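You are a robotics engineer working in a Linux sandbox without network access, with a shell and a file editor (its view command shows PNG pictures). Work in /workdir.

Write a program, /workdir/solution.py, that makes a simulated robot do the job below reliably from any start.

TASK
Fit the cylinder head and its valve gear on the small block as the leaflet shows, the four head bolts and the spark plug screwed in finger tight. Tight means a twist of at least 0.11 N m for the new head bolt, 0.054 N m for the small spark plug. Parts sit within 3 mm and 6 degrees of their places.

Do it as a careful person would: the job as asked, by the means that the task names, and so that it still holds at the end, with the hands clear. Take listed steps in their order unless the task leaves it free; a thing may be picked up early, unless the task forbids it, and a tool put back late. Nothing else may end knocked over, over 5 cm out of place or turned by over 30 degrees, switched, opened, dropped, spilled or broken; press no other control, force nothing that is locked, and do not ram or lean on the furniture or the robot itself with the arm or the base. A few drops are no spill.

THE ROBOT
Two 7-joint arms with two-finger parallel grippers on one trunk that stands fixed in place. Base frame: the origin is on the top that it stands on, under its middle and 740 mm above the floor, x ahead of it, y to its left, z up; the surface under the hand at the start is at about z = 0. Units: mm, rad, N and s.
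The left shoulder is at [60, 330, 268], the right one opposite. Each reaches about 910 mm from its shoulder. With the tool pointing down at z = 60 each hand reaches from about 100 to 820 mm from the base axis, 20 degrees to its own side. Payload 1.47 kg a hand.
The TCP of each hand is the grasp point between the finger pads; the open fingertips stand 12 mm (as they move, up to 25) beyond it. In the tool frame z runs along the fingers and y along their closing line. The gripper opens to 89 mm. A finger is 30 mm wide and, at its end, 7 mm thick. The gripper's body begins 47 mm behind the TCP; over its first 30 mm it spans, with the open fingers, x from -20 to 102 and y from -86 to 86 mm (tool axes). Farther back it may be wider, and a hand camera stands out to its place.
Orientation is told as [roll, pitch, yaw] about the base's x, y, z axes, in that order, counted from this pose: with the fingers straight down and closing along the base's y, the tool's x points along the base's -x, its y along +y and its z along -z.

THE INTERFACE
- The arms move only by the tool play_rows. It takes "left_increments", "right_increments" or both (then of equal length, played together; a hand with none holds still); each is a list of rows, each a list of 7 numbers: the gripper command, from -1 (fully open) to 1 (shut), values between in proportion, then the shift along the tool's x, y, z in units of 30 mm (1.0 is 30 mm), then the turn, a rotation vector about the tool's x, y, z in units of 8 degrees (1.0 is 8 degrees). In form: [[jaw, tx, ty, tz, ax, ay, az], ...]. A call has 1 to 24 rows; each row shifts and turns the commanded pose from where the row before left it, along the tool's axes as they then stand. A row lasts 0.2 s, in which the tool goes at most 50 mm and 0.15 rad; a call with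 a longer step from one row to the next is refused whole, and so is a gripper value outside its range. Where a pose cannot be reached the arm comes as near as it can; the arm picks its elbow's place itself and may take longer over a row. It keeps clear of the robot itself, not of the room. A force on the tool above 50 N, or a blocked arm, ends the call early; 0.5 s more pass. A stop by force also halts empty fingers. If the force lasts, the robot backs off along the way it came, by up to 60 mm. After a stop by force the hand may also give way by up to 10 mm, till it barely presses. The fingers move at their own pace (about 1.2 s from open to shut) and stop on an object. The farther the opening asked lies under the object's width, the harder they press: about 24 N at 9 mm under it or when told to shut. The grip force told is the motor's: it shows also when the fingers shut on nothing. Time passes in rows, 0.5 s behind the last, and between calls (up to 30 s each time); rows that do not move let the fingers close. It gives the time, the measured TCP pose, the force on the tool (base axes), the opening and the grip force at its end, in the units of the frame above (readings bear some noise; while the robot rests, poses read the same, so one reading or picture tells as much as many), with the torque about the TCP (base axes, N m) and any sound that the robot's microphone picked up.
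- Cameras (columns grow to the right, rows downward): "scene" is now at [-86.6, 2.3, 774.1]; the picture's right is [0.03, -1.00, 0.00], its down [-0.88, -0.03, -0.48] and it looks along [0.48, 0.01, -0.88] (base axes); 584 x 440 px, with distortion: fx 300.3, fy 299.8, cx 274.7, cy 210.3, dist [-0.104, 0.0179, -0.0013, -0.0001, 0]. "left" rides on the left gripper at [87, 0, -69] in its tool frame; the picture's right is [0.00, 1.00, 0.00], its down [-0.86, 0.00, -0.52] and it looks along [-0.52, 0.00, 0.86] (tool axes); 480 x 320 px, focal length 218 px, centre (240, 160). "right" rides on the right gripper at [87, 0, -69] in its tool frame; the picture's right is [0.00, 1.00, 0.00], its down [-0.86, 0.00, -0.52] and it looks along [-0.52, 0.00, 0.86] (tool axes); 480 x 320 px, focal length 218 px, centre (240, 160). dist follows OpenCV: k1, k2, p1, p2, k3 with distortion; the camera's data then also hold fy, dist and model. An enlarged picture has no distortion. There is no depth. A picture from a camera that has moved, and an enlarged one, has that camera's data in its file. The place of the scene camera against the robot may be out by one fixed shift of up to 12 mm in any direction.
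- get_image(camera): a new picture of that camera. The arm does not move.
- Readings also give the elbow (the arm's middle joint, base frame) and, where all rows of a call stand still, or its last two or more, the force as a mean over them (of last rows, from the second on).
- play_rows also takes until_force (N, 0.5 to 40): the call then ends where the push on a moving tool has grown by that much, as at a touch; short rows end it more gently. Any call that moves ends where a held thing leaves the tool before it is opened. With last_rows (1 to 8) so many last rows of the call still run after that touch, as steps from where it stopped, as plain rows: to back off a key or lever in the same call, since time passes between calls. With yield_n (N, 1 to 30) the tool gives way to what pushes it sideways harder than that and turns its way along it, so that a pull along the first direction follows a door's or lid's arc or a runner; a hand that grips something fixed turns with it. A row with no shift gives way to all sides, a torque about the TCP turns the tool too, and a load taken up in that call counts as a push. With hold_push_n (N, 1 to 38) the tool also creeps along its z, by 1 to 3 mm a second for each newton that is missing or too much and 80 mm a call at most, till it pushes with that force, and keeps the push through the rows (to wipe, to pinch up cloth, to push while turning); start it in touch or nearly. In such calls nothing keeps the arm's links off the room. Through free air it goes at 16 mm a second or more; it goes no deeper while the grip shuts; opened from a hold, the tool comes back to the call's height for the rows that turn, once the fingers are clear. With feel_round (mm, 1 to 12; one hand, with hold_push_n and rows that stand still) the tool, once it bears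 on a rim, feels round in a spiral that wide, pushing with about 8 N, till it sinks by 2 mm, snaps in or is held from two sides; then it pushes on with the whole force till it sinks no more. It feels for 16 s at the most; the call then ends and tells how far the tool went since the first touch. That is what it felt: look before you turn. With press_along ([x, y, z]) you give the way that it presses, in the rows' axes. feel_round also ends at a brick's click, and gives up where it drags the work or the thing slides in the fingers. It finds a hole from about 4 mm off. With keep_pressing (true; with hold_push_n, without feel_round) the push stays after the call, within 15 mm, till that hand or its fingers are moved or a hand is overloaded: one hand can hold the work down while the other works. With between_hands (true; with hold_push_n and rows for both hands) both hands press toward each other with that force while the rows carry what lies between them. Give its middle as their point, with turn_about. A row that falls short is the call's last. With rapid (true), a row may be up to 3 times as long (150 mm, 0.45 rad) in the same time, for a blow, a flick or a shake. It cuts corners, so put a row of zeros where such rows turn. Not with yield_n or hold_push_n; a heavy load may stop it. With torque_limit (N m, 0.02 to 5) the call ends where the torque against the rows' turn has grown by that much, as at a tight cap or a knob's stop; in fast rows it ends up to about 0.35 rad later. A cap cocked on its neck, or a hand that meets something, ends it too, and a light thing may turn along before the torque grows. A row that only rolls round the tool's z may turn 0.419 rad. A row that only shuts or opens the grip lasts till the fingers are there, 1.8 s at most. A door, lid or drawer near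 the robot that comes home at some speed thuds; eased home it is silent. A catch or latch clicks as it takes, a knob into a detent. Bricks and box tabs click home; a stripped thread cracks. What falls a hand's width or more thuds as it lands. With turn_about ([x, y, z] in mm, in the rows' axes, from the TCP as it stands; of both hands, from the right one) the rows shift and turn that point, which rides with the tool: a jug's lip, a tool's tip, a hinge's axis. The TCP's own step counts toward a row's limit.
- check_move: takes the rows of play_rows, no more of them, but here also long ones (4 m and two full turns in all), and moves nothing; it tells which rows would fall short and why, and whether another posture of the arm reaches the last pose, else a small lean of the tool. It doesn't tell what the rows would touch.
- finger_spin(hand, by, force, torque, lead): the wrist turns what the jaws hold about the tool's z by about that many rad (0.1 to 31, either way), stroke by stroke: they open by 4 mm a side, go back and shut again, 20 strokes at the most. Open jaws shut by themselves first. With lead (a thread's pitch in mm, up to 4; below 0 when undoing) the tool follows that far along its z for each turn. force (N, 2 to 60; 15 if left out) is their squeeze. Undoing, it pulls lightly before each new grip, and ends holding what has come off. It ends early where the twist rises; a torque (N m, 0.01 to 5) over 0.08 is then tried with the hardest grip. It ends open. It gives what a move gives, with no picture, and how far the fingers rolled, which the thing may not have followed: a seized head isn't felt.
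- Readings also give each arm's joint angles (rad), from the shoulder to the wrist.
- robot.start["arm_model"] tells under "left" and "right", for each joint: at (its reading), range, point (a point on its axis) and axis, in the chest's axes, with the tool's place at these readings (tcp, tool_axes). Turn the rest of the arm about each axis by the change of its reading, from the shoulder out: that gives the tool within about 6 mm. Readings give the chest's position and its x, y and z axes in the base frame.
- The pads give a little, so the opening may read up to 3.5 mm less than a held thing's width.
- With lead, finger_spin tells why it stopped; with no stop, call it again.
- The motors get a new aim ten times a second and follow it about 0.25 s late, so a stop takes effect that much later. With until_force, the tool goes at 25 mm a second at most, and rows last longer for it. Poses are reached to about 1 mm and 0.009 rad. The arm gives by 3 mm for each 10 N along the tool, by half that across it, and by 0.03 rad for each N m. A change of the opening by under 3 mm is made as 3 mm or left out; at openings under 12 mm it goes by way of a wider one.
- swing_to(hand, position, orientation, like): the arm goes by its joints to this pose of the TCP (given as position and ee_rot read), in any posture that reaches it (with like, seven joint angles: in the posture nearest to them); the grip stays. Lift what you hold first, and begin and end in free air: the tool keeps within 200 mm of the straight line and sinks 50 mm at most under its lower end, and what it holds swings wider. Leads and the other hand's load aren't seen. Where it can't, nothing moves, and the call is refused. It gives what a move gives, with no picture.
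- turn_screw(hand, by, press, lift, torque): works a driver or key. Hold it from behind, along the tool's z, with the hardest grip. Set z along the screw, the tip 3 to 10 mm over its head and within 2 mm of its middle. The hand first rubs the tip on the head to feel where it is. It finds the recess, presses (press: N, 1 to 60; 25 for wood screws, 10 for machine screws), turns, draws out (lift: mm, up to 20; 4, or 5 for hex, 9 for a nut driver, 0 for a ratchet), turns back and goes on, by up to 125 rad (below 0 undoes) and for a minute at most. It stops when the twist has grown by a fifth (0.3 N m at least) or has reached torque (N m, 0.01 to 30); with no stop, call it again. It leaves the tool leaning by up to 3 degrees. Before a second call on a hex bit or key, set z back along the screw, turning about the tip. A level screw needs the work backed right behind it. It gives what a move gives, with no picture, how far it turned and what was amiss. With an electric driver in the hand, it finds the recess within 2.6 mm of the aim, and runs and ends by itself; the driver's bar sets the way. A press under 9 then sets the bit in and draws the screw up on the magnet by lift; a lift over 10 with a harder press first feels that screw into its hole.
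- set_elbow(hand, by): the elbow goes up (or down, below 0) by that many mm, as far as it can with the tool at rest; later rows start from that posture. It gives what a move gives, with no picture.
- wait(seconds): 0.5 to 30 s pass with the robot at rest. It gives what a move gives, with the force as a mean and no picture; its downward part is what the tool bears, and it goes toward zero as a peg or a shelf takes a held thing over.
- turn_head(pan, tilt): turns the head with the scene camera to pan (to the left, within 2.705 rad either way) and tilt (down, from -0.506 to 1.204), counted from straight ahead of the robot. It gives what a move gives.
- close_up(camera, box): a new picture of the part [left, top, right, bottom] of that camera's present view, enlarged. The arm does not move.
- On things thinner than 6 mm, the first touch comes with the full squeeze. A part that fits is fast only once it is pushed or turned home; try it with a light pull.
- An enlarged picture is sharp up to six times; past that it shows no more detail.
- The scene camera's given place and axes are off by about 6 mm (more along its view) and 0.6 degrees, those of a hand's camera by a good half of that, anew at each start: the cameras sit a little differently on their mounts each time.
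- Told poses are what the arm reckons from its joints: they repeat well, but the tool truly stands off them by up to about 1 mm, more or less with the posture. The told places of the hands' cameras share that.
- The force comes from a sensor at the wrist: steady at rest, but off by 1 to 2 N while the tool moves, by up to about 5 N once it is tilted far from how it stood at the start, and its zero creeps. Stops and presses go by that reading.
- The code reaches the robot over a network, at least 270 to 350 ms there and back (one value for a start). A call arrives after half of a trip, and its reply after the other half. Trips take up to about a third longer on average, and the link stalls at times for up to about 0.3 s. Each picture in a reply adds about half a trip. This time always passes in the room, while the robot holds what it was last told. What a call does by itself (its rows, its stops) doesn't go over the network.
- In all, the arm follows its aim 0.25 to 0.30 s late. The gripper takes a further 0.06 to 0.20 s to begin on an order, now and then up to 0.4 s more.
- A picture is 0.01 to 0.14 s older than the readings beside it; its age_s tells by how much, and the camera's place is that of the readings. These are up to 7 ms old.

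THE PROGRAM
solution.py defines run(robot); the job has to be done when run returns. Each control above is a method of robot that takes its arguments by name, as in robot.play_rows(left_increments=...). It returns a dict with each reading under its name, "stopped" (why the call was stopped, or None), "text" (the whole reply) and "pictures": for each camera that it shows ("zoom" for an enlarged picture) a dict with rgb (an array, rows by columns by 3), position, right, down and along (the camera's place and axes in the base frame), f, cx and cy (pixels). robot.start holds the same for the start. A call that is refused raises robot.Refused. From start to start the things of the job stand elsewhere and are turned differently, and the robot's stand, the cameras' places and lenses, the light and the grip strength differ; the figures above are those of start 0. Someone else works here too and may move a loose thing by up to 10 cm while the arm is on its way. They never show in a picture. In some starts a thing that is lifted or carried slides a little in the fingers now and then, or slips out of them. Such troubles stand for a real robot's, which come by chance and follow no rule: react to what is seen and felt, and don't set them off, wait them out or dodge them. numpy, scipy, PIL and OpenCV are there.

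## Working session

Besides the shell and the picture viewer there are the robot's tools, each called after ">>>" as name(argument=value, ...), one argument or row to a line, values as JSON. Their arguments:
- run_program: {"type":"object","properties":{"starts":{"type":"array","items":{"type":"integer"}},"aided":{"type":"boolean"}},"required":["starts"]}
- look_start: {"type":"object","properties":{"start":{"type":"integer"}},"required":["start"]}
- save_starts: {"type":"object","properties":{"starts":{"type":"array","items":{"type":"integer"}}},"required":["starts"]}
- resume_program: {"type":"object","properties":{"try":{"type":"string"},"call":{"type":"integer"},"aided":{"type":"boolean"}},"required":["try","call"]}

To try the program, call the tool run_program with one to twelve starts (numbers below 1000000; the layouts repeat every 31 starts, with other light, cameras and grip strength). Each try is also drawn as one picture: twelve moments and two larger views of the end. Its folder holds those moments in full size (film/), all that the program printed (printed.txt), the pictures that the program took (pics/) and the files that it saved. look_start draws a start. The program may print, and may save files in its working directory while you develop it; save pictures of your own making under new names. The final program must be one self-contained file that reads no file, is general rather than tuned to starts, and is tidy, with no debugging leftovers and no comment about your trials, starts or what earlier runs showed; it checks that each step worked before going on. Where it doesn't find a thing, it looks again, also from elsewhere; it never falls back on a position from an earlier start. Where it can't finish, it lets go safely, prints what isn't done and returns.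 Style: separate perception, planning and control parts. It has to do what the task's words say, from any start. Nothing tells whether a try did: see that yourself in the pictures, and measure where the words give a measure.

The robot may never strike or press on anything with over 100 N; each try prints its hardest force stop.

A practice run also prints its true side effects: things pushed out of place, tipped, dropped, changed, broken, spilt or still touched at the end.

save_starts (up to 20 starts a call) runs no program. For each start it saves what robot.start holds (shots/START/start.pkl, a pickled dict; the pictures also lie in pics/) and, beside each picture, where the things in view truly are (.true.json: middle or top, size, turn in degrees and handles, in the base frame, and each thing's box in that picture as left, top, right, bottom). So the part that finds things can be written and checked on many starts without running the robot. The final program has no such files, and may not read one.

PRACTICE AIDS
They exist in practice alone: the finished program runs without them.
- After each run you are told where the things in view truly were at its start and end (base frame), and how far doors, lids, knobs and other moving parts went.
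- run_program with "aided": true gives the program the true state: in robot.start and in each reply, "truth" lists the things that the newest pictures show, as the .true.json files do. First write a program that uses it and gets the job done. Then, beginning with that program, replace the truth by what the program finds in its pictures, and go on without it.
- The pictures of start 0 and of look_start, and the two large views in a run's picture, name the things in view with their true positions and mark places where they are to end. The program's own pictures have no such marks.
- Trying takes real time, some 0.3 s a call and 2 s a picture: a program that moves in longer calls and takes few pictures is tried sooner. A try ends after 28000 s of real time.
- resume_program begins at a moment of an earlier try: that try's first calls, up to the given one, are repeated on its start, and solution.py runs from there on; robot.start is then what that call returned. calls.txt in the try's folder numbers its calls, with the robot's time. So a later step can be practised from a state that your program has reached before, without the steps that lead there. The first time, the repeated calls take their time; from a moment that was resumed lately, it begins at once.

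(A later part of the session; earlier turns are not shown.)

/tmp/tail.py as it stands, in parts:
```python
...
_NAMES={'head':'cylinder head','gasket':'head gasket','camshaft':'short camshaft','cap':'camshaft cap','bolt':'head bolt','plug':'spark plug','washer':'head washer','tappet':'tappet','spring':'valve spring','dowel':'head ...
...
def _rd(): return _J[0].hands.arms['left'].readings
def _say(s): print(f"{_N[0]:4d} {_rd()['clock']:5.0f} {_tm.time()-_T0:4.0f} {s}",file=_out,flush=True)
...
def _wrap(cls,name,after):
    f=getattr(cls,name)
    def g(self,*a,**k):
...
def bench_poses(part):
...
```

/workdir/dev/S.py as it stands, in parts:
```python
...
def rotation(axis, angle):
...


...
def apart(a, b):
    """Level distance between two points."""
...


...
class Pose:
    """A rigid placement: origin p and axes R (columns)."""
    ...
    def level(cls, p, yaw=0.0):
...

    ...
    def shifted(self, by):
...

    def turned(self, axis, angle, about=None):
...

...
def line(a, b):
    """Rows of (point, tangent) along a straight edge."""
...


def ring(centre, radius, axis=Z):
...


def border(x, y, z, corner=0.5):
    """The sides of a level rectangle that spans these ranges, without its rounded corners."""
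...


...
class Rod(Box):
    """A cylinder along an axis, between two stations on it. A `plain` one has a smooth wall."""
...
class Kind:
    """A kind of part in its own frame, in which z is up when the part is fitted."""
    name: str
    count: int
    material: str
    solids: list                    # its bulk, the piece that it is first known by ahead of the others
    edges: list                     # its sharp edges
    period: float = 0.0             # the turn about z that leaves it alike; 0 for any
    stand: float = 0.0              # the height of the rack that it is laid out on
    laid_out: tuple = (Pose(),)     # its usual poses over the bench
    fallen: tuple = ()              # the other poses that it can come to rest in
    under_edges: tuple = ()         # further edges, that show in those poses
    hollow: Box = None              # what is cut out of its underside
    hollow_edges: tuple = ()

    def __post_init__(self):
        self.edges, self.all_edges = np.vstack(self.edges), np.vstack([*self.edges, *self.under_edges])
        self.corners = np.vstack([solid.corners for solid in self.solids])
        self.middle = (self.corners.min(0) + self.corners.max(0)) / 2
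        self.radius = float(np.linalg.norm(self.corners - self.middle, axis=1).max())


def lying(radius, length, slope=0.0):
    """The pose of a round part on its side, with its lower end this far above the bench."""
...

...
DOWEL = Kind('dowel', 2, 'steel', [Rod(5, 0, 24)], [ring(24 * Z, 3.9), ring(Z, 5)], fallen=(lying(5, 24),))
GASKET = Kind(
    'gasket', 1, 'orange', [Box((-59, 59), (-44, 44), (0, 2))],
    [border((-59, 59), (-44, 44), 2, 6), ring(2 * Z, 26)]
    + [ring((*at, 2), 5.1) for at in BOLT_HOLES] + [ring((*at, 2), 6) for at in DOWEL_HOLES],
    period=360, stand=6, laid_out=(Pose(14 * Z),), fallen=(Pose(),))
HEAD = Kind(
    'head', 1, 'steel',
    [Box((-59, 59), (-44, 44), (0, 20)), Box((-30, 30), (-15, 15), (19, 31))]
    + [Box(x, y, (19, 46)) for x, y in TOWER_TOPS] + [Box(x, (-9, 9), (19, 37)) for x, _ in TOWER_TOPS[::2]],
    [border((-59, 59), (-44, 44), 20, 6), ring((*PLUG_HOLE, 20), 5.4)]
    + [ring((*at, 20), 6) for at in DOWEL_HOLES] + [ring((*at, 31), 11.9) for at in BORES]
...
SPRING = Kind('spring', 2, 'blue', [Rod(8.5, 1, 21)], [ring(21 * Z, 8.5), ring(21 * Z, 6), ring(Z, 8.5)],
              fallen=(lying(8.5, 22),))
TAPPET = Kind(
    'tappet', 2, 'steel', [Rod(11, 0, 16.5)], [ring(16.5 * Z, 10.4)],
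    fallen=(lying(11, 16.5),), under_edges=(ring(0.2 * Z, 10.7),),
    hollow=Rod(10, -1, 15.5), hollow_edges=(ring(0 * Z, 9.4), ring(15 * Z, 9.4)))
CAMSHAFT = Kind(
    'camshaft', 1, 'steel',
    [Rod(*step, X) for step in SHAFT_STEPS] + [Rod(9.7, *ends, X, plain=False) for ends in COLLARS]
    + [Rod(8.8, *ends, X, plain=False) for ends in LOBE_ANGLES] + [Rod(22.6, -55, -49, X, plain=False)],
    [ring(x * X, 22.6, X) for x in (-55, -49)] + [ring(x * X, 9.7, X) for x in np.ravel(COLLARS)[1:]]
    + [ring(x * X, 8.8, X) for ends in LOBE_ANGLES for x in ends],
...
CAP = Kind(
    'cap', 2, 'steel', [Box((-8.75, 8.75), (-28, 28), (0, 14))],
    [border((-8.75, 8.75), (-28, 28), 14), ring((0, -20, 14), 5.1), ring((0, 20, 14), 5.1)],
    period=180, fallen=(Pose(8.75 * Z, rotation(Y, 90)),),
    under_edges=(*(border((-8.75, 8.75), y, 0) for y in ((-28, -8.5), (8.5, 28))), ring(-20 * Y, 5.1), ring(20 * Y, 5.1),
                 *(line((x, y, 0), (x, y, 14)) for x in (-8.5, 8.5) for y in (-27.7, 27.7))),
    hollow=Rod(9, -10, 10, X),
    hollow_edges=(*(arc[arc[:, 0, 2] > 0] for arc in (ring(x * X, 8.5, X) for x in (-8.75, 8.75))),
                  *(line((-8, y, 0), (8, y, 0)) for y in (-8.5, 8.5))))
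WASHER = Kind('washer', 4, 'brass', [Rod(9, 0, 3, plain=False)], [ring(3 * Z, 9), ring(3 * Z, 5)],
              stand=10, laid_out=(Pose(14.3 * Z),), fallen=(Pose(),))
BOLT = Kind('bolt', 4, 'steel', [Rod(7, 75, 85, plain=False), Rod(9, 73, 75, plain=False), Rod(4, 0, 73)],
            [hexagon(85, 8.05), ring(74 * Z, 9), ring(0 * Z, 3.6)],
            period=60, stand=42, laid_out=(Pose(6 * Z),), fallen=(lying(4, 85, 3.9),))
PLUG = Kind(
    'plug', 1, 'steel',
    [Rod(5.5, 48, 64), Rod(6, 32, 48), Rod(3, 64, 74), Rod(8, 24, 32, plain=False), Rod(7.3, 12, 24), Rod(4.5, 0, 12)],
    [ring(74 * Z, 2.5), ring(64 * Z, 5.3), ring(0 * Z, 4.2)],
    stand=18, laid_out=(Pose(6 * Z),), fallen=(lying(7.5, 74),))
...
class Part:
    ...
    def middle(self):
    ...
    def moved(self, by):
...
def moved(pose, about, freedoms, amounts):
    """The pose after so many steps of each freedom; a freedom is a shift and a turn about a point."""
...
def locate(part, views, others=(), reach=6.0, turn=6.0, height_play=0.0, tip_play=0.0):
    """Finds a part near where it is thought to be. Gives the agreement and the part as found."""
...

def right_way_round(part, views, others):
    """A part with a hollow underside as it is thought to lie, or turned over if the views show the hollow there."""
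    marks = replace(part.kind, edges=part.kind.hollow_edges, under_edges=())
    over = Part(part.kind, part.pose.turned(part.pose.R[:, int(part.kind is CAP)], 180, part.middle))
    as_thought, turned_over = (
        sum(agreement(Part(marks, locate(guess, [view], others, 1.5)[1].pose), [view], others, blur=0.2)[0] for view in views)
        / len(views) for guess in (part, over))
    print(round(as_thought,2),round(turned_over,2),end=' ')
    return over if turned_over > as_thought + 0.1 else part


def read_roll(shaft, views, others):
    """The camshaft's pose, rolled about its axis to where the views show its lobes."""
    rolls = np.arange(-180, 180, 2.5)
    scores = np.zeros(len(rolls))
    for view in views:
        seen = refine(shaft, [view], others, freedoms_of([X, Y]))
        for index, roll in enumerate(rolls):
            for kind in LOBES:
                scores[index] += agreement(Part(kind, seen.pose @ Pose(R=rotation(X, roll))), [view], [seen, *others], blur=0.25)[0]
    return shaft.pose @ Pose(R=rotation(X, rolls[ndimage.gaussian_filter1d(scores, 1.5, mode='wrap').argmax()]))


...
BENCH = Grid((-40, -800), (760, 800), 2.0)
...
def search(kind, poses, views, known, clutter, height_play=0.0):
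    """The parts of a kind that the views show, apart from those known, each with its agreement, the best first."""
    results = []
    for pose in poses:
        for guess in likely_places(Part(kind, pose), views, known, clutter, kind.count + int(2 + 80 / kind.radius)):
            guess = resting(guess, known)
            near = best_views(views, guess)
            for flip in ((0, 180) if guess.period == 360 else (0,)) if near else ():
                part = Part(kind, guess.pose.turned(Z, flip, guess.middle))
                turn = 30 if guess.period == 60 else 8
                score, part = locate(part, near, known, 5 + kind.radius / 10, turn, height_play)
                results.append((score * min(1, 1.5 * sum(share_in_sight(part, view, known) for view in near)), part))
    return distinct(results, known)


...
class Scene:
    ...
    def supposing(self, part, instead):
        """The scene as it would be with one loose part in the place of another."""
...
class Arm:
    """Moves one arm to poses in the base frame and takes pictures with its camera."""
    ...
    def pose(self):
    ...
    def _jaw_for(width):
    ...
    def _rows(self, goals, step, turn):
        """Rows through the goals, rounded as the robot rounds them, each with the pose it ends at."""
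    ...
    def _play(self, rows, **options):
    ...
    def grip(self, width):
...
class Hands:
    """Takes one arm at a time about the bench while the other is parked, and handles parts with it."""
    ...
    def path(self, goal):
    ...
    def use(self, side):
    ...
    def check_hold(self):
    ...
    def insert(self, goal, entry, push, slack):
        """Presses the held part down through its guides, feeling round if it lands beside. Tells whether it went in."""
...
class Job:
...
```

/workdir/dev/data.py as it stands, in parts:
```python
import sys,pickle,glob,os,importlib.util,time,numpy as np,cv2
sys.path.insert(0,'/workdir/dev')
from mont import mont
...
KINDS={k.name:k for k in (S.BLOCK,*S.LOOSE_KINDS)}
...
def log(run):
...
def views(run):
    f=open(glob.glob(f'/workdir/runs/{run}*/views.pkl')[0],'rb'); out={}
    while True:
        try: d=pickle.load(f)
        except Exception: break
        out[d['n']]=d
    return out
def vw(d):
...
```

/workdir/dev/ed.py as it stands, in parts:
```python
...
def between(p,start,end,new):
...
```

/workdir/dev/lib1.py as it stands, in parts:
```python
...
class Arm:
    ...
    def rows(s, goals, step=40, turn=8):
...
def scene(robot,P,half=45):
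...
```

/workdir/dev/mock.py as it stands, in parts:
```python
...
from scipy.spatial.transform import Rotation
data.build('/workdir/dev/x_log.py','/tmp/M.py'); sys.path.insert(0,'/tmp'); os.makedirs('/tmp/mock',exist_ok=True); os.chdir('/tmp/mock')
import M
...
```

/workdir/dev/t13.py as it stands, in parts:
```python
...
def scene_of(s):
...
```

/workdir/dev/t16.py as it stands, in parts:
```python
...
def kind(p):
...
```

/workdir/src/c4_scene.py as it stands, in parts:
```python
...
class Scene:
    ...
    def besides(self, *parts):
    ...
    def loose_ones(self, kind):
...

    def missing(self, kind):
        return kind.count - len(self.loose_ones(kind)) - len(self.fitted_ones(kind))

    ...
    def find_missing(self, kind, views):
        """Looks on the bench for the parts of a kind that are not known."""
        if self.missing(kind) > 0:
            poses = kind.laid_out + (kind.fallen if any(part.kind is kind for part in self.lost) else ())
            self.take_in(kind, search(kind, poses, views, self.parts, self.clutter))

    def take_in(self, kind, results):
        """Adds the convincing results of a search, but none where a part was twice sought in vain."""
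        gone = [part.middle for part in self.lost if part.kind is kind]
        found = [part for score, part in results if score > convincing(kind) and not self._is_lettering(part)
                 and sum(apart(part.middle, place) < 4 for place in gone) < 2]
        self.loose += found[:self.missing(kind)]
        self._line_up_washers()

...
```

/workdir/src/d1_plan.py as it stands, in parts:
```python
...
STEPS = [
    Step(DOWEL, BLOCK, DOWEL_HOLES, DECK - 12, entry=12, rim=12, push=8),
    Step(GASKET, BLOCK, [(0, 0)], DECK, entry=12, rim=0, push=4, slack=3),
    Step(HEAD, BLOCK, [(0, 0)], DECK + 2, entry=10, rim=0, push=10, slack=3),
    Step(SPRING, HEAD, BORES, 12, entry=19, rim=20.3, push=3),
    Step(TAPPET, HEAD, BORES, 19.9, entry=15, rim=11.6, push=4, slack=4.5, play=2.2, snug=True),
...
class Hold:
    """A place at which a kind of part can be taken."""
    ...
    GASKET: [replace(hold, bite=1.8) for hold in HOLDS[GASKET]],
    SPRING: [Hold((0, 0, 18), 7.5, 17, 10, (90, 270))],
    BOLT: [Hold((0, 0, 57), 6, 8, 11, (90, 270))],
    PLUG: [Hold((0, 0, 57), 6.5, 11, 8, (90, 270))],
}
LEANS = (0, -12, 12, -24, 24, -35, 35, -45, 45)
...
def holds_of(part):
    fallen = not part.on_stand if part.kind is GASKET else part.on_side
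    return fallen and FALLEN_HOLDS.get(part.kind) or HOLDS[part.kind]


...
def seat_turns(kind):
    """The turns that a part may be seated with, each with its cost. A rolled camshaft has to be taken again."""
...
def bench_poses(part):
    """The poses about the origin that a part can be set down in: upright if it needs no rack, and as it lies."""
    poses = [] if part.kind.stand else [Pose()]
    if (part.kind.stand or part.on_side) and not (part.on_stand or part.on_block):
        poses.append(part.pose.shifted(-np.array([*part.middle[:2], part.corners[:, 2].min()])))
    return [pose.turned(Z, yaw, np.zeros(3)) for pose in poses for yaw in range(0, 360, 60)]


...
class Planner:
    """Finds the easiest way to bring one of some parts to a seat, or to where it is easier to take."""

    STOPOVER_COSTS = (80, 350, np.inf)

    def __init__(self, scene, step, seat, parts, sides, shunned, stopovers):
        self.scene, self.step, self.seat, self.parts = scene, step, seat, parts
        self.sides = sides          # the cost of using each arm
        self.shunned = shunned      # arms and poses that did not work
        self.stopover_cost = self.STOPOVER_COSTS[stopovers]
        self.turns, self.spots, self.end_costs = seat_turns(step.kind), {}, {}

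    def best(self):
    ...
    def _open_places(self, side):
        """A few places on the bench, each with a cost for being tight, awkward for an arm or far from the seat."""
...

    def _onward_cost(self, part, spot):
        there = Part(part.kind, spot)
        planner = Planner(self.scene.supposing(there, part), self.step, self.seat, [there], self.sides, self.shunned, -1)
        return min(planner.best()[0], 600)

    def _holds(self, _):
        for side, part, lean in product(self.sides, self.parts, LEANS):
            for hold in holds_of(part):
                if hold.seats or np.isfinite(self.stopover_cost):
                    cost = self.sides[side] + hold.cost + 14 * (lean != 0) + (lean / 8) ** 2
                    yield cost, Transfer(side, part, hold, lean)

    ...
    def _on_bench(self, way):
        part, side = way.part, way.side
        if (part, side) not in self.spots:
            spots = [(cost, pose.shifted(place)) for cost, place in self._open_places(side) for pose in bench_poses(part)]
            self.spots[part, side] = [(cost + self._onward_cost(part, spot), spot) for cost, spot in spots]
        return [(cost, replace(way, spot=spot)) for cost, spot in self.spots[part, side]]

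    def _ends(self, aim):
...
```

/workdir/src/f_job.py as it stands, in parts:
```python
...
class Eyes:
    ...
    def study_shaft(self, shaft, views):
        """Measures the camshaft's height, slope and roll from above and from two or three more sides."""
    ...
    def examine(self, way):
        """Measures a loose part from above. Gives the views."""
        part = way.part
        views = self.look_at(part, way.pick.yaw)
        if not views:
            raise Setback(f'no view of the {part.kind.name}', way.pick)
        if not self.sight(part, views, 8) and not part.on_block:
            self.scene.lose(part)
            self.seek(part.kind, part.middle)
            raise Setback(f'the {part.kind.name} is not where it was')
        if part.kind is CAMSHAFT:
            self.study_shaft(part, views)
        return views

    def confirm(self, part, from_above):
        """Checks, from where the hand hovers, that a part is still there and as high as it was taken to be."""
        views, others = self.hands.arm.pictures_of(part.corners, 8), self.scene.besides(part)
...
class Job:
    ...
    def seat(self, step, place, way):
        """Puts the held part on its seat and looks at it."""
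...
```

View /workdir/pics/m.png

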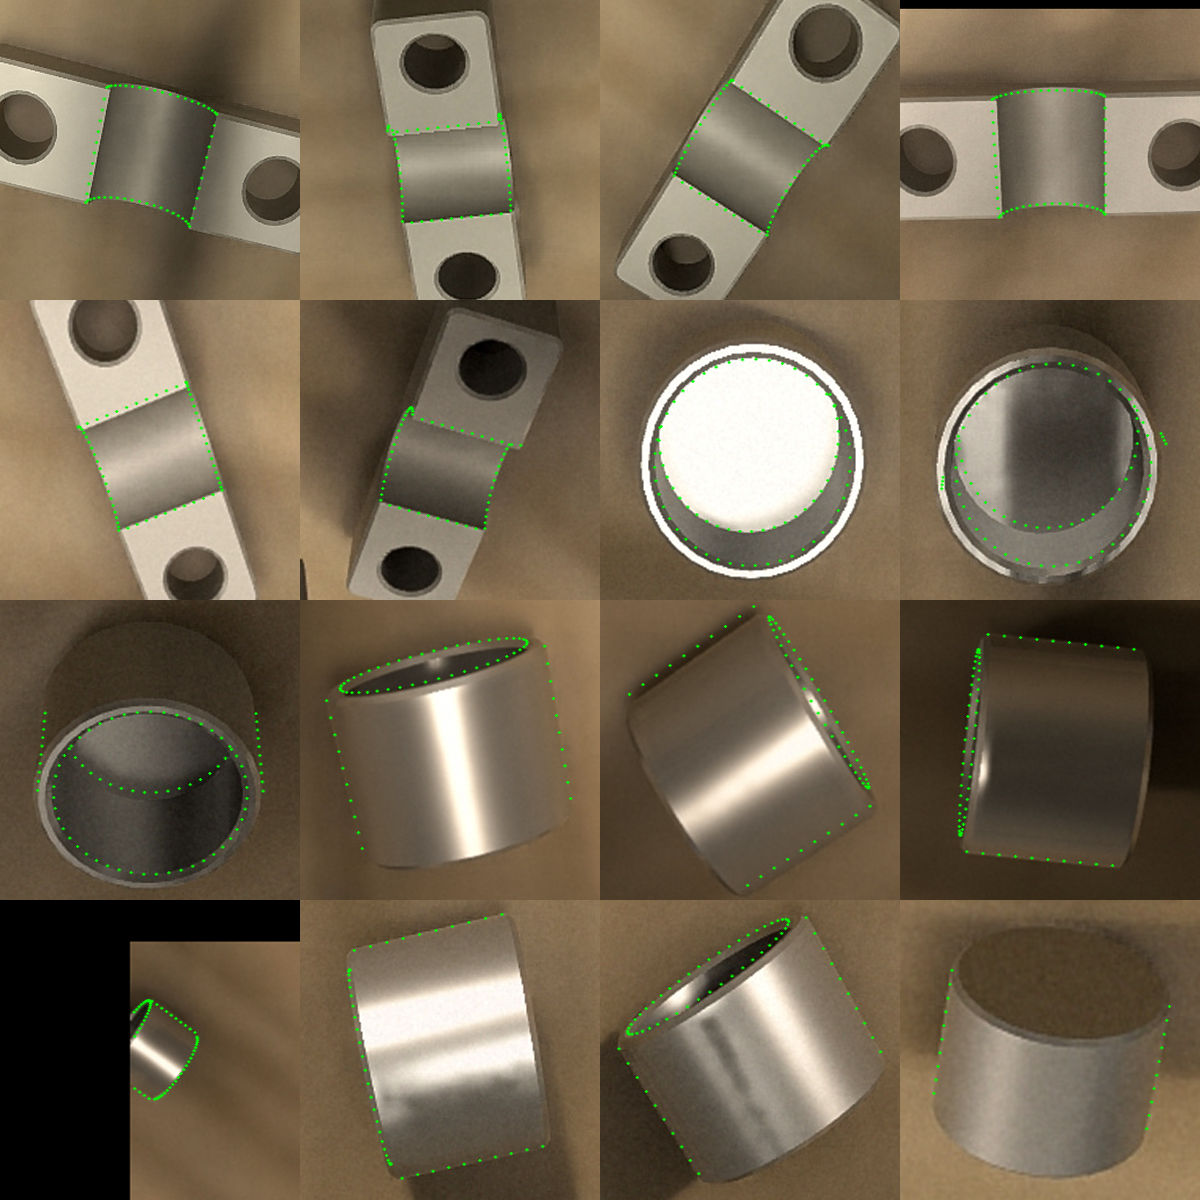

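```bash
cd /workdir; cat > /tmp/e1.py <<'E'
import sys; sys.path.insert(0,'/workdir/dev'); from ed import *
sub('b1_kit.py',("""    hollow_edges: tuple = ()
""",""))
between('b1_kit.py',"TAPPET = Kind(","CAMSHAFT = Kind(","""TAPPET = Kind(
    'tappet', 2, 'steel', [Rod(11, 0, 16.5)], [ring(16.5 * Z, 10.4)], fallen=(lying(11, 16.5),),
    under_edges=(ring(0 * Z, 10.6), ring(0 * Z, 9.8), ring(15 * Z, 9.4)), hollow=Rod(10.3, -1, 15.5))
""")
between('b1_kit.py',"    period=180, fallen=(Pose(8.75","WASHER = Kind(","""    period=180, fallen=(Pose(8.75 * Z, rotation(Y, 90)),),
    under_edges=(*(border((-8.75, 8.75), y, 0) for y in ((-28, -8.2), (8.2, 28))),
                 ring(-20 * Y, 5.1), ring(20 * Y, 5.1),
                 *(arc[arc[:, 0, 2] > 0] for arc in (ring(x * X, 8.2, X) for x in (-8.75, 8.75))),
                 *(line((x, y, 0), (x, y, 14)) for x in (-8.5, 8.5) for y in (-27.7, 27.7))),
    hollow=Rod(8.8, -10, 10, X))
""")
between('c2_fit.py',"def right_way_round(","def read_roll(",'''def right_way_round(part, views, others):
    """A part with a hollow underside as it is thought to lie, or turned over, whichever the views bear out.

    The few edges of its top are also found on its underside, so that upright it has to win clearly.
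    """
    over = Part(part.kind, part.pose.turned(part.pose.R[:, int(part.kind is CAP)], 180, part.middle))
    results = [locate(guess, views, others, 1.5) for guess in (part, over)]
    return max(results, key=lambda result: result[0] - 0.15 * result[1].upright)[1]


''')
sub('c3_search.py',("""                turn = 30 if guess.period == 60 else 8
""","""                turn = 30 if guess.period == 60 else 90 if guess.on_side and kind.radius < 15 else 8
"""))
E
python3 /tmp/e1.py; cat > /tmp/v7.py <<'E'
import sys,re; sys.path.insert(0,'/workdir/dev')
from data import *
from S import *
def both(part,vs,others=[]):
    over = Part(part.kind, part.pose.turned(part.pose.R[:, int(part.kind is CAP)], 180, part.middle))
    return [round(locate(guess, vs, others, 1.5)[0],2) for guess in (part, over)]
for s in (2,3,10):
    V=views(f'031_start{s}'); L=[]
    for l in open(f'runs/031_start{s}/log.txt'):
        m=re.search(r'look #(\d+) (\w+) .*?\) \[(.*?)\]',l)
        if m: L.append((int(m[1]),m[2],np.array(m[3].split(),float)))
    for i in range(0,len(L),3):
        vs=[vw(V[n]) for n,_,_ in L[i:i+3]]; kind=KINDS[L[i][1]]
        part=min((p for p in vs[0].parts if p.kind is kind),key=lambda p:apart(p.middle,L[i][2]))
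        sc,part=locate(part,vs,[],9,20,height_play=0)
        print(s,L[i][0],kind.name,part.pose.R[2,2].round(),'all',round(sc,2),[both(part,[v]) for v in vs])
        sv=[vw(V[n]) for n in range(L[i+2][0]+1,L[i+2][0]+9)]
        known=[p for p in sv[0].parts if apart(p.middle,part.middle)>20]
        t=time.time(); r=search(kind,kind.laid_out+kind.fallen,sv,known,np.zeros(BENCH.shape,bool))
        print('      seek',f'{time.time()-t:.0f}s',[(round(float(a),2),round(apart(p.middle,part.middle)),round(p.pose.tilt)) for a,p in r[:3]])
D={CAP:[],TAPPET:[]}
for f in sorted(glob.glob('runs/030_start*'))+sorted(glob.glob('runs/026_start*')):
    V=views(f.split('/')[1]+'/')
    for l in open(f+'/log.txt'):
        m=re.search(r'examined #(\d+) (cap|tappet) \[(.*?)\]',l)
        if m:
            v=vw(V[int(m[1])]); kind=KINDS[m[2]]; c=np.array(m[3].split(),float)
            part=min((p for p in v.parts if p.kind is kind),key=lambda p:apart(p.middle,c)); part=locate(part,[v],[],8)[1]
            a,b=both(part,[v],[p for p in v.parts if apart(p.middle,c)>15]); D[kind].append(round(a-b,2))
for k in D: print(k.name,sorted(D[k]))
E
sed -i "s#glob.glob(f'/workdir/runs/{run}\*/views.pkl')\[0\]#(glob.glob(f'/workdir/runs/{run}/views.pkl') or glob.glob(f'/workdir/runs/{run}*/views.pkl'))[0]#" dev/data.py; timeout 560 python3 /tmp/v7.py
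```

```text
2 61 cap 1.0 all 0.97 [[0.97, 0.64], [0.98, 0.61], [0.97, 0.78]]
      seek 2s [(0.96, 0, 0), (0.05, 211, 90), (0.01, 229, 0)]
2 79 cap -1.0 all 0.74 [[0.77, 0.77], [0.78, 0.83], [0.72, 0.78]]
      seek 2s [(0.88, 1, 0), (0.36, 141, 0), (0.35, 200, 0)]
2 94 tappet 0.0 all 0.54 [[0.63, 0.59], [0.54, 0.57], [0.69, 0.72]]
      seek 4s [(0.68, 1, 90), (0.5, 170, 0), (0.2, 152, 0)]
3 65 cap 0.0 all 0.64 [[0.73, 0.3], [0.68, 0.55], [0.66, 0.47]]
      seek 2s [(0.63, 1, 90), (0.16, 232, 0), (0.05, 273, 90)]
3 80 cap 0.0 all 0.72 [[0.73, 0.49], [0.77, 0.5], [0.73, 0.5]]
      seek 2s [(0.66, 1, 90), (0.3, 212, 0), (0.16, 276, 0)]
3 95 tappet 0.0 all 0.6 [[0.65, 0.64], [0.74, 0.73], [0.77, 0.7]]
      seek 4s [(0.79, 0, 90), (0.28, 247, 90), (0.19, 132, 90)]
3 113 tappet -1.0 all 0.8 [[0.95, 0.94], [0.79, 0.77], [0.72, 0.77]]
      seek 3s [(0.82, 1, 0), (0.18, 184, 0), (0.18, 223, 90)]
10 71 cap -1.0 all 0.74 [[0.72, 0.8], [0.78, 0.92], [0.71, 0.77]]
      seek 1s [(0.81, 0, 0)]
10 86 tappet 0.0 all 0.58 [[0.62, 0.59], [0.57, 0.6], [0.54, 0.56]]
      seek 3s [(0.69, 0, 90), (0.23, 192, 90), (0.23, 189, 90)]
10 97 tappet 1.0 all 0.92 [[0.98, 0.75], [0.98, 0.72], [0.81, 0.56]]
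      seek 4s [(0.9, 0, 0), (0.24, 208, 90), (0.17, 183, 90)]
cap [0.16, 0.17, 0.18, 0.18, 0.19, 0.25, 0.25, 0.26, 0.27, 0.27, 0.28, 0.28, 0.28, 0.28, 0.29, 0.29, 0.29, 0.29, 0.29, 0.3, 0.3, 0.3, 0.31, 0.31, 0.31, 0.31, 0.32, 0.32, 0.33, 0.33, 0.33, 0.34, 0.34, 0.35, 0.35, 0.35, 0.36, 0.36, 0.37, 0.37, 0.38]
tappet [0.13, 0.14, 0.17, 0.22, 0.22, 0.23, 0.24, 0.24, 0.25, 0.25, 0.25, 0.25, 0.26, 0.26, 0.26, 0.27, 0.27, 0.27, 0.27, 0.28, 0.28, 0.28, 0.28, 0.28, 0.28, 0.28, 0.28, 0.28, 0.29, 0.29, 0.29, 0.3, 0.3, 0.3, 0.31, 0.31, 0.32, 0.32, 0.37, 0.38, 0.38, 0.39, 0.41, 0.43, 0.44, 0.45, 0.46]
```

```bash
cd /workdir; cat > /tmp/e1.py <<'E'
import sys; sys.path.insert(0,'/workdir/dev'); from ed import *
between('c2_fit.py',"def right_way_round(","def read_roll(",'''def right_way_up(part, views, others):
    """A level part with a hollow underside, upright or upside down as the views show it.

    The few edges of its top are also found on its underside, so that upright it has to win clearly.
    """
    over = Part(part.kind, part.pose.turned(part.pose.R[:, 1], 180, part.middle))
    results = [locate(guess, views, others, 1.5) for guess in (part, over)]
    return max(results, key=lambda result: result[0] - 0.11 * result[1].upright)[1]


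''')
sub('c4_scene.py',("""    def missing(self, kind):""","""    def lost_ones(self, kind):
        return [part for part in self.lost if part.kind is kind]

    def missing(self, kind):"""),
("(kind.fallen if any(part.kind is kind for part in self.lost) else ())","(kind.fallen if self.lost_ones(kind) else ())"),
("""        gone = [part.middle for part in self.lost if part.kind is kind]
""",""),("sum(apart(part.middle, place) < 4 for place in gone) < 2]","sum(apart(part.middle, gone.middle) < 4 for gone in self.lost_ones(kind)) < 2]"))
sub('d1_plan.py',("""    SPRING: [Hold((0, 0, 18), 7.5, 17, 10, (90, 270))],
""","""    SPRING: [Hold((0, 0, 18), 7.5, 17, 10, (90, 270))],
    TAPPET: [Hold((0, 0, 9), 7, 22, 10, (90, 270), seats=False)],
    CAP: [Hold((0, 0, 7), 6, 56, 9, (0, 180), seats=False)],
"""),("else part.on_side\n    return fallen","else not part.upright\n    return fallen"),
("""    \"\"\"The poses about the origin that a part can be set down in: upright if it needs no rack, and as it lies.\"\"\"
    poses = [] if part.kind.stand else [Pose()]
    if (part.kind.stand or part.on_side) and not (part.on_stand or part.on_block):
""","""    \"\"\"The poses about the origin that a part can be set down in: upright or on the way there, and as it lies.\"\"\"
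    poses = [] if part.kind.stand else [Pose()] if part.upright or part.on_side else list(part.kind.fallen)
    if (part.kind.stand or not part.upright) and not (part.on_stand or part.on_block):
"""),
("""    STOPOVER_COSTS = (80, 350, np.inf)
""","""    STOPOVER_COSTS = (80, 350, 350, 350, 350, np.inf)     # by how many there have been
"""),
("return min(planner.best()[0], 600)","return min(planner.best()[0], 600 + 250 * (1 - spot.R[2, 2]))"))
sub('f_job.py',("""        if part.kind is CAMSHAFT:
            self.study_shaft(part, views)
        return views
""","""        if part.kind is CAMSHAFT:
            self.study_shaft(part, views)
        elif part.kind.hollow and self.scene.lost_ones(part.kind) and not (part.on_side or part.on_block):
            part.pose = right_way_up(part, views, self.scene.besides(part)).pose
        return views
"""))
E
python3 /tmp/e1.py; cat > /tmp/v5.py <<'E'
import sys; sys.path.insert(0,'/workdir/dev')
from t13 import *
rng=np.random.default_rng(0)
for s in (2,3,1):
  for kind in (CAP,TAPPET):
   for k in (0,1):
    sc=scene_of(s); step=next(s for s in STEPS if s.kind is kind)
    sc.loose.remove(sc.loose_ones(HEAD)[0]); sc.fitted.append(Part(HEAD,sc.block.pose.shifted(82*Z)))
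    part=sc.loose_ones(kind)[k]; pose=Pose.level([*part.middle[:2],0],rng.uniform(0,360))@(kind.fallen[0] if k else Pose(kind.middle*2,rotation(Y,180)))
    part.pose=pose; out=[]
    for n in range(6):
        t=time.time()
        c,way=Planner(sc,step,step.seat(sc,step.places[0]),[part],{'left':0,'right':0},[],n).best()
        if not way: out.append('NO WAY'); break
        out.append(f'{c:.0f} {way.side[0]} lean{way.lean} {way.spot and (way.spot.p.round(),round(way.spot.R[2,2]))} {time.time()-t:.0f}s')
        if not way.spot: break
        part.pose=way.spot
    print(s,kind.name,pose.p.round(),round(pose.R[2,2]),out,flush=True)
E
timeout 560 python3 /tmp/v5.py
```

```text
2 cap [465. 643.  14.] -1 ['1027 l lean35 (array([160.,  60.,   9.]), 0) 1s', '527 l lean-24 (array([480., 620.,   0.]), 1) 2s', '1 l lean0 None 0s']
2 cap [552. 491.   9.] 0 ['171 l lean-35 (array([160.,  60.,   0.]), 1) 1s', '0 r lean0 None 0s']
2 tappet [ 406. -170.   16.] -1 ['1039 r lean-24 (array([160.,  52.,  11.]), 0) 1s', '501 l lean35 (array([460., 260.,   0.]), 1) 57s', '12 l lean0 None 1s']
2 tappet [215. 160.  11.] 0 ['207 l lean-35 (array([160.,  60.,   0.]), 1) 66s', '11 r lean0 None 2s']
3 cap [272. 300.  14.] -1 ['1020 r lean35 (array([160., 180.,   9.]), 0) 2s', '1253 l lean-12 (array([164., -26.,   9.]), 0) 2s', '464 l lean35 (array([460., 500.,   0.]), 1) 2s', '0 l lean0 None 0s']
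3 cap [532. 394.   9.] 0 ['200 l lean-24 (array([160., -20.,   0.]), 1) 1s', '0 r lean0 None 0s']
3 tappet [ 318. -146.   16.] -1 ['1025 l lean-24 (array([180., -12.,  11.]), 0) 2s', '446 r lean35 (array([ 300., -160.,    0.]), 1) 84s', '11 r lean0 None 2s']
3 tappet [ 357. -275.   11.] 0 ['226 r lean35 (array([180., -20.,   0.]), 1) 107s', '11 r lean0 None 2s']
1 cap [445. 260.  14.] -1 ['1012 l lean35 (array([160.,  80.,   9.]), 0) 1s', '713 l lean24 (array([420., 480.,   0.]), 1) 2s', '0 l lean0 None 0s']
1 cap [481. 343.   9.] 0 ['463 l lean24 (array([160.,  80.,   0.]), 1) 1s', '0 l lean0 None 0s']
```

```bash
cd /workdir; cat > /tmp/e1.py <<'E'
import sys; sys.path.insert(0,'/workdir/dev'); from ed import *
between('d1_plan.py',"    def _onward_cost(","    def _holds(",'''    def _onward_cost(self, part, spot):
        there = Part(part.kind, spot)
        key = (part, *there.middle.round(), *(spot.R.round(2).ravel() if there.period else ()))
        if key not in self.onward_costs:
            scene = self.scene.supposing(there, part)
            planner = Planner(scene, self.step, self.seat, [there], self.sides, self.shunned, -1)
            self.onward_costs[key] = min(planner.best()[0], 600 + 250 * (1 - spot.R[2, 2]))
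        return self.onward_costs[key]

''')
sub('d1_plan.py',("self.turns, self.spots, self.end_costs = seat_turns(step.kind), {}, {}","self.turns, self.places, self.onward_costs, self.end_costs = seat_turns(step.kind), {}, {}, {}"),
("""        part, side = way.part, way.side
        if (part, side) not in self.spots:
            spots = [(cost, pose.shifted(place)) for cost, place in self._open_places(side) for pose in bench_poses(part)]
            self.spots[part, side] = [(cost + self._onward_cost(part, spot), spot) for cost, spot in spots]
        return [(cost, replace(way, spot=spot)) for cost, spot in self.spots[part, side]]
""","""        if way.side not in self.places:
            self.places[way.side] = self._open_places(way.side)
        for (cost, place), pose in product(self.places[way.side], bench_poses(way.part)):
            spot = pose.shifted(place)
            yield cost + self._onward_cost(way.part, spot), replace(way, spot=spot)
"""))
E
python3 /tmp/e1.py; timeout 280 python3 /tmp/v5.py | head -4
cat > dev/x_slip.py <<'E'


_LIMIT=110*60
_rng=[None]; _todo={}
def _plan_slips(j):
    _rng[0]=r=np.random.default_rng(int(abs(_rd()['left_position'][0]*10)+abs(j.scene.block.pose.p[1])))
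    for k,p in ((DOWEL,.7),(GASKET,.4),(HEAD,.35),(SPRING,.7),(TAPPET,1),(CAMSHAFT,.5),(CAP,1),(WASHER,.7),(BOLT,.9),(PLUG,.7)):
        _todo[k]=int(r.random()<p)+(k in (TAPPET,CAP) and r.random()<.5)
_wrap(Eyes,'get_bearings',lambda e,r:_plan_slips(_J[0]))
_travel1=Hands.travel; _fresh=[False]
_wrap(Hands,'take',lambda h,r,way:_fresh.__setitem__(0,way.turn is not None and not way.part.on_block))
def _travel(h,goal):
    fresh,_fresh[0]=_fresh[0],False
    if fresh and h.held and _todo[h.held.kind] and (_rng[0].random()<.7 or h.held.kind.count==1 or _J[0].scene.missing(h.held.kind)+len(_J[0].scene.loose_ones(h.held.kind))<=1):
        _todo[h.held.kind]-=1; arm=h.arm; rows=arm._rows(h.path(goal),45,8.3)
        k=max(1,int(len(rows)*_rng[0].uniform(.1,.85))); k=max(1,min(k,len(rows)-3)); rows=rows[:k+2]
        for row,_ in rows[k-1:]: row[0]=Arm._jaw_for(h.held_width+14)
        for first in range(0,len(rows),24)[::-1][::-1]:
            arm._play([r for r,_ in rows[first:first+24]])
        arm.aim=arm.pose; arm.grip(0); _say(f'FORCED {h.held.kind.name} at {h.held.moved(arm.pose).middle.round()} tilt{arm.pose.tilt:.0f}')
        h.check_hold()
    _travel1(h,goal)
Hands.travel=_travel
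def _truths(kind): return [(tuple(int(x) for x in t['centre']),t['tilt']) for t in _rd().get('truth',[]) if _NAMES[kind.name] in t['name']]
_wrap(Eyes,'seek',lambda e,r,kind,near:_say(f"   truth #{_N[1]} {_truths(kind)} believed {[(p.middle.round(),round(p.pose.R[2,2],1)) for p in e.scene.loose_ones(kind)]}"))
_wrap(Eyes,'seek_on_work',lambda e,r,kind:_say(f"WORK #{_N[1]} {_truths(kind)} believed {[(p.middle.round(),round(p.pose.R[2,2],1)) for p in e.scene.loose_ones(kind)]}"))
_fill1=Job.fill
def _fill(j,step,place):
    try: _fill1(j,step,place)
    except Defeat:
        if step.kind in (HEAD,CAMSHAFT) or j.hands.held: raise
        _say(f'GIVEN UP {step.kind.name} {_truths(step.kind)}')
        j.scene.fitted.append(Part(step.kind,step.seat(j.scene,place)))
        if j.scene.missing(step.kind)<0: j.scene.loose.remove(j.scene.loose_ones(step.kind)[0])
        if j.hands.arm is None: j.hands.use('left')
Job.fill=_fill
Job.tighten=lambda j,step,part:j.tight.append(part)
E
cat dev/x_log.py dev/x_slip.py > /tmp/tail.py; sed -i "s#data.build('/workdir/dev/x_log.py'#data.build(os.environ.get('TAIL','/workdir/dev/x_log.py')#" dev/mock.py; TAIL=/tmp/tail.py timeout 250 python3 dev/mock.py 1; grep -v "gripped\|lifted\|entry\|examined\|confirmed\|lowered" /tmp/mock/log.txt | cut -c1-200 | head -40
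```

```text
2 cap [465. 643.  14.] -1 ['1027 l lean35 (array([160.,  60.,   9.]), 0) 1s', '527 l lean-24 (array([480., 620.,   0.]), 1) 3s', '1 l lean0 None 0s']
2 cap [552. 491.   9.] 0 ['171 l lean-35 (array([160.,  60.,   0.]), 1) 1s', '0 r lean0 None 0s']
2 tappet [ 406. -170.   16.] -1 ['1039 r lean-24 (array([160.,  52.,  11.]), 0) 2s', '501 l lean35 (array([460., 260.,   0.]), 1) 14s', '12 l lean0 None 1s']
2 tappet [215. 160.  11.] 0 ['207 l lean-35 (array([160.,  60.,   0.]), 1) 12s', '11 r lean0 None 2s']
 118    46    1 bearings [('right', array([334.6, -19.7,   0. ]), -90.0), ('left', array([334.6, -19.7,   0. ]), -90.0)] missing []
 127    55    2 way dowel right lean0 hold0 tw7 open22 g[ 0.  0. 39.] crowd0 seat tilt0
 146    68    2   placed #68 dowel off[0. 0. 0.] roll0.0 ok
 152    70    3 way dowel right lean0 hold0 tw-43 open22 g[ 0.  0. 39.] crowd0 seat tilt0
 171    83    3   placed #76 dowel off[0. 0. 0.] roll0.0 ok
 177    85    3 way gasket right lean0 hold0 tw35 open35 g[  0. -33.  22.] crowd0 seat tilt0
 198    97    3   placed #85 gasket off[-0.  0.  0.] roll0.0 ok
 206   106    4 way head left lean0 hold0 tw-47 open42 g[ 0.  0. 47.] crowd0 seat tilt0
 227   118    4   placed #94 head off[0. 0. 0.] roll0.0 ok
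 233   120    6 way spring left lean0 hold0 tw-28 open29 g[ 2. -4. 42.] crowd0 seat tilt0
 251   132    6   placed #101 spring off[0. 0. 0.] roll0.0 ok
 259   141    7 way spring right lean-24 hold0 tw-5 open29 g[ 0.  1. 46.] crowd0 seat tilt24
 269   148    7 FORCED spring at [ 102. -169.  126.] tilt20
 280   159    7   placed #108 spring off[0. 0. 0.] roll0.0 ok
 286   164   10 way tappet right lean0 hold0 tw-1 open34 g[-1. -5. 33.] crowd0 seat tilt0
 296   169   10 FORCED tappet at [210. -13. 123.] tilt0
 308   178   10   placed #116 tappet off[0. 0. 0.] roll0.0 ok
 314   182   19 way tappet right lean0 hold0 tw-92 open34 g[ 2. -4. 33.] crowd26 seat tilt0
 335   200   19   placed #124 tappet off[0. 0. 0.] roll0.0 ok
 356   214   21 way camshaft left lean0 hold2 tw6 open31 g[42.  0. 18.] crowd0 SPOT[160.   -20.    16.46]
 391   244   22 way camshaft left lean0 hold0 tw74 open18 g[-52.   0.  37.] crowd0 seat tilt0
 425   268   22   placed #158 camshaft off[0. 0. 0.] roll0.0 ok
 431   271   22 way cap left lean0 hold0 tw40 open68 g[ 4. -0. 25.] crowd6 seat tilt0
 454   285   23   placed #168 cap off[0. 0. 0.] roll0.0 ok
 460   290   23 way cap left lean0 hold0 tw62 open68 g[-9. -0. 25.] crowd6 seat tilt0
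 470   296   23 FORCED cap at [447. 188. 122.] tilt0
 484   304   23   placed #178 cap off[0. 0. 0.] roll0.0 ok
 490   307   27 way washer left lean0 hold1 tw-110 open30 g[ 0.  0. 24.] crowd5 seat tilt0
 500   315   27 FORCED washer at [361.   5. 175.] tilt0
 510   319   27   placed #185 washer off[0. 0. 0.] roll0.0 ok
 516   322   29 way washer left lean0 hold1 tw-108 open30 g[ 0.  0. 24.] crowd5 seat tilt0
 535   336   29   placed #192 washer off[0. 0. 0.] roll0.0 ok
 544   347   31 way washer right lean0 hold1 tw140 open30 g[ 2.  4. 24.] crowd6 seat tilt0
 563   360   31   placed #199 washer off[0. 0. 0.] roll0.0 ok
 569   364   33 way washer right lean0 hold1 tw131 open30 g[ 0.  0. 24.] crowd9 seat tilt0
 587   375   33   placed #206 washer off[0. 0. 0.] roll0.0 ok
 593   377   33 way bolt right lean0 hold0 tw-8 open26 g[  0.   0. 102.] crowd0 seat tilt0
 611   392   33   placed #213 bolt off[0. 0. 0.] roll0.0 ok
 617   394   33 way bolt right lean0 hold0 tw12 open26 g[  0.   0. 102.] crowd0 seat tilt0
 635   407   33   placed #220 bolt off[0. 0. 0.] roll0.0 okTraceback (most recent call last):
  File "/tmp/v5.py", line 18, in <module>
    print(s,kind.name,pose.p.round(),round(pose.R[2,2]),out,flush=True)
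    ~~~~~^^^^^^^^^^^^^^^^^^^^^^^^^^^^^^^^^^^^^^^^^^^^^^^^^^^^^^^^^^^^^^
BrokenPipeError: [Errno 32] Broken pipe
Exception ignored on flushing sys.stdout:
BrokenPipeError: [Errno 32] Broken pipe
```

```bash
cd /workdir; python3 dev/data.py /tmp/tail.py; cp -r src old/src_032
```

```text
(no output)
```

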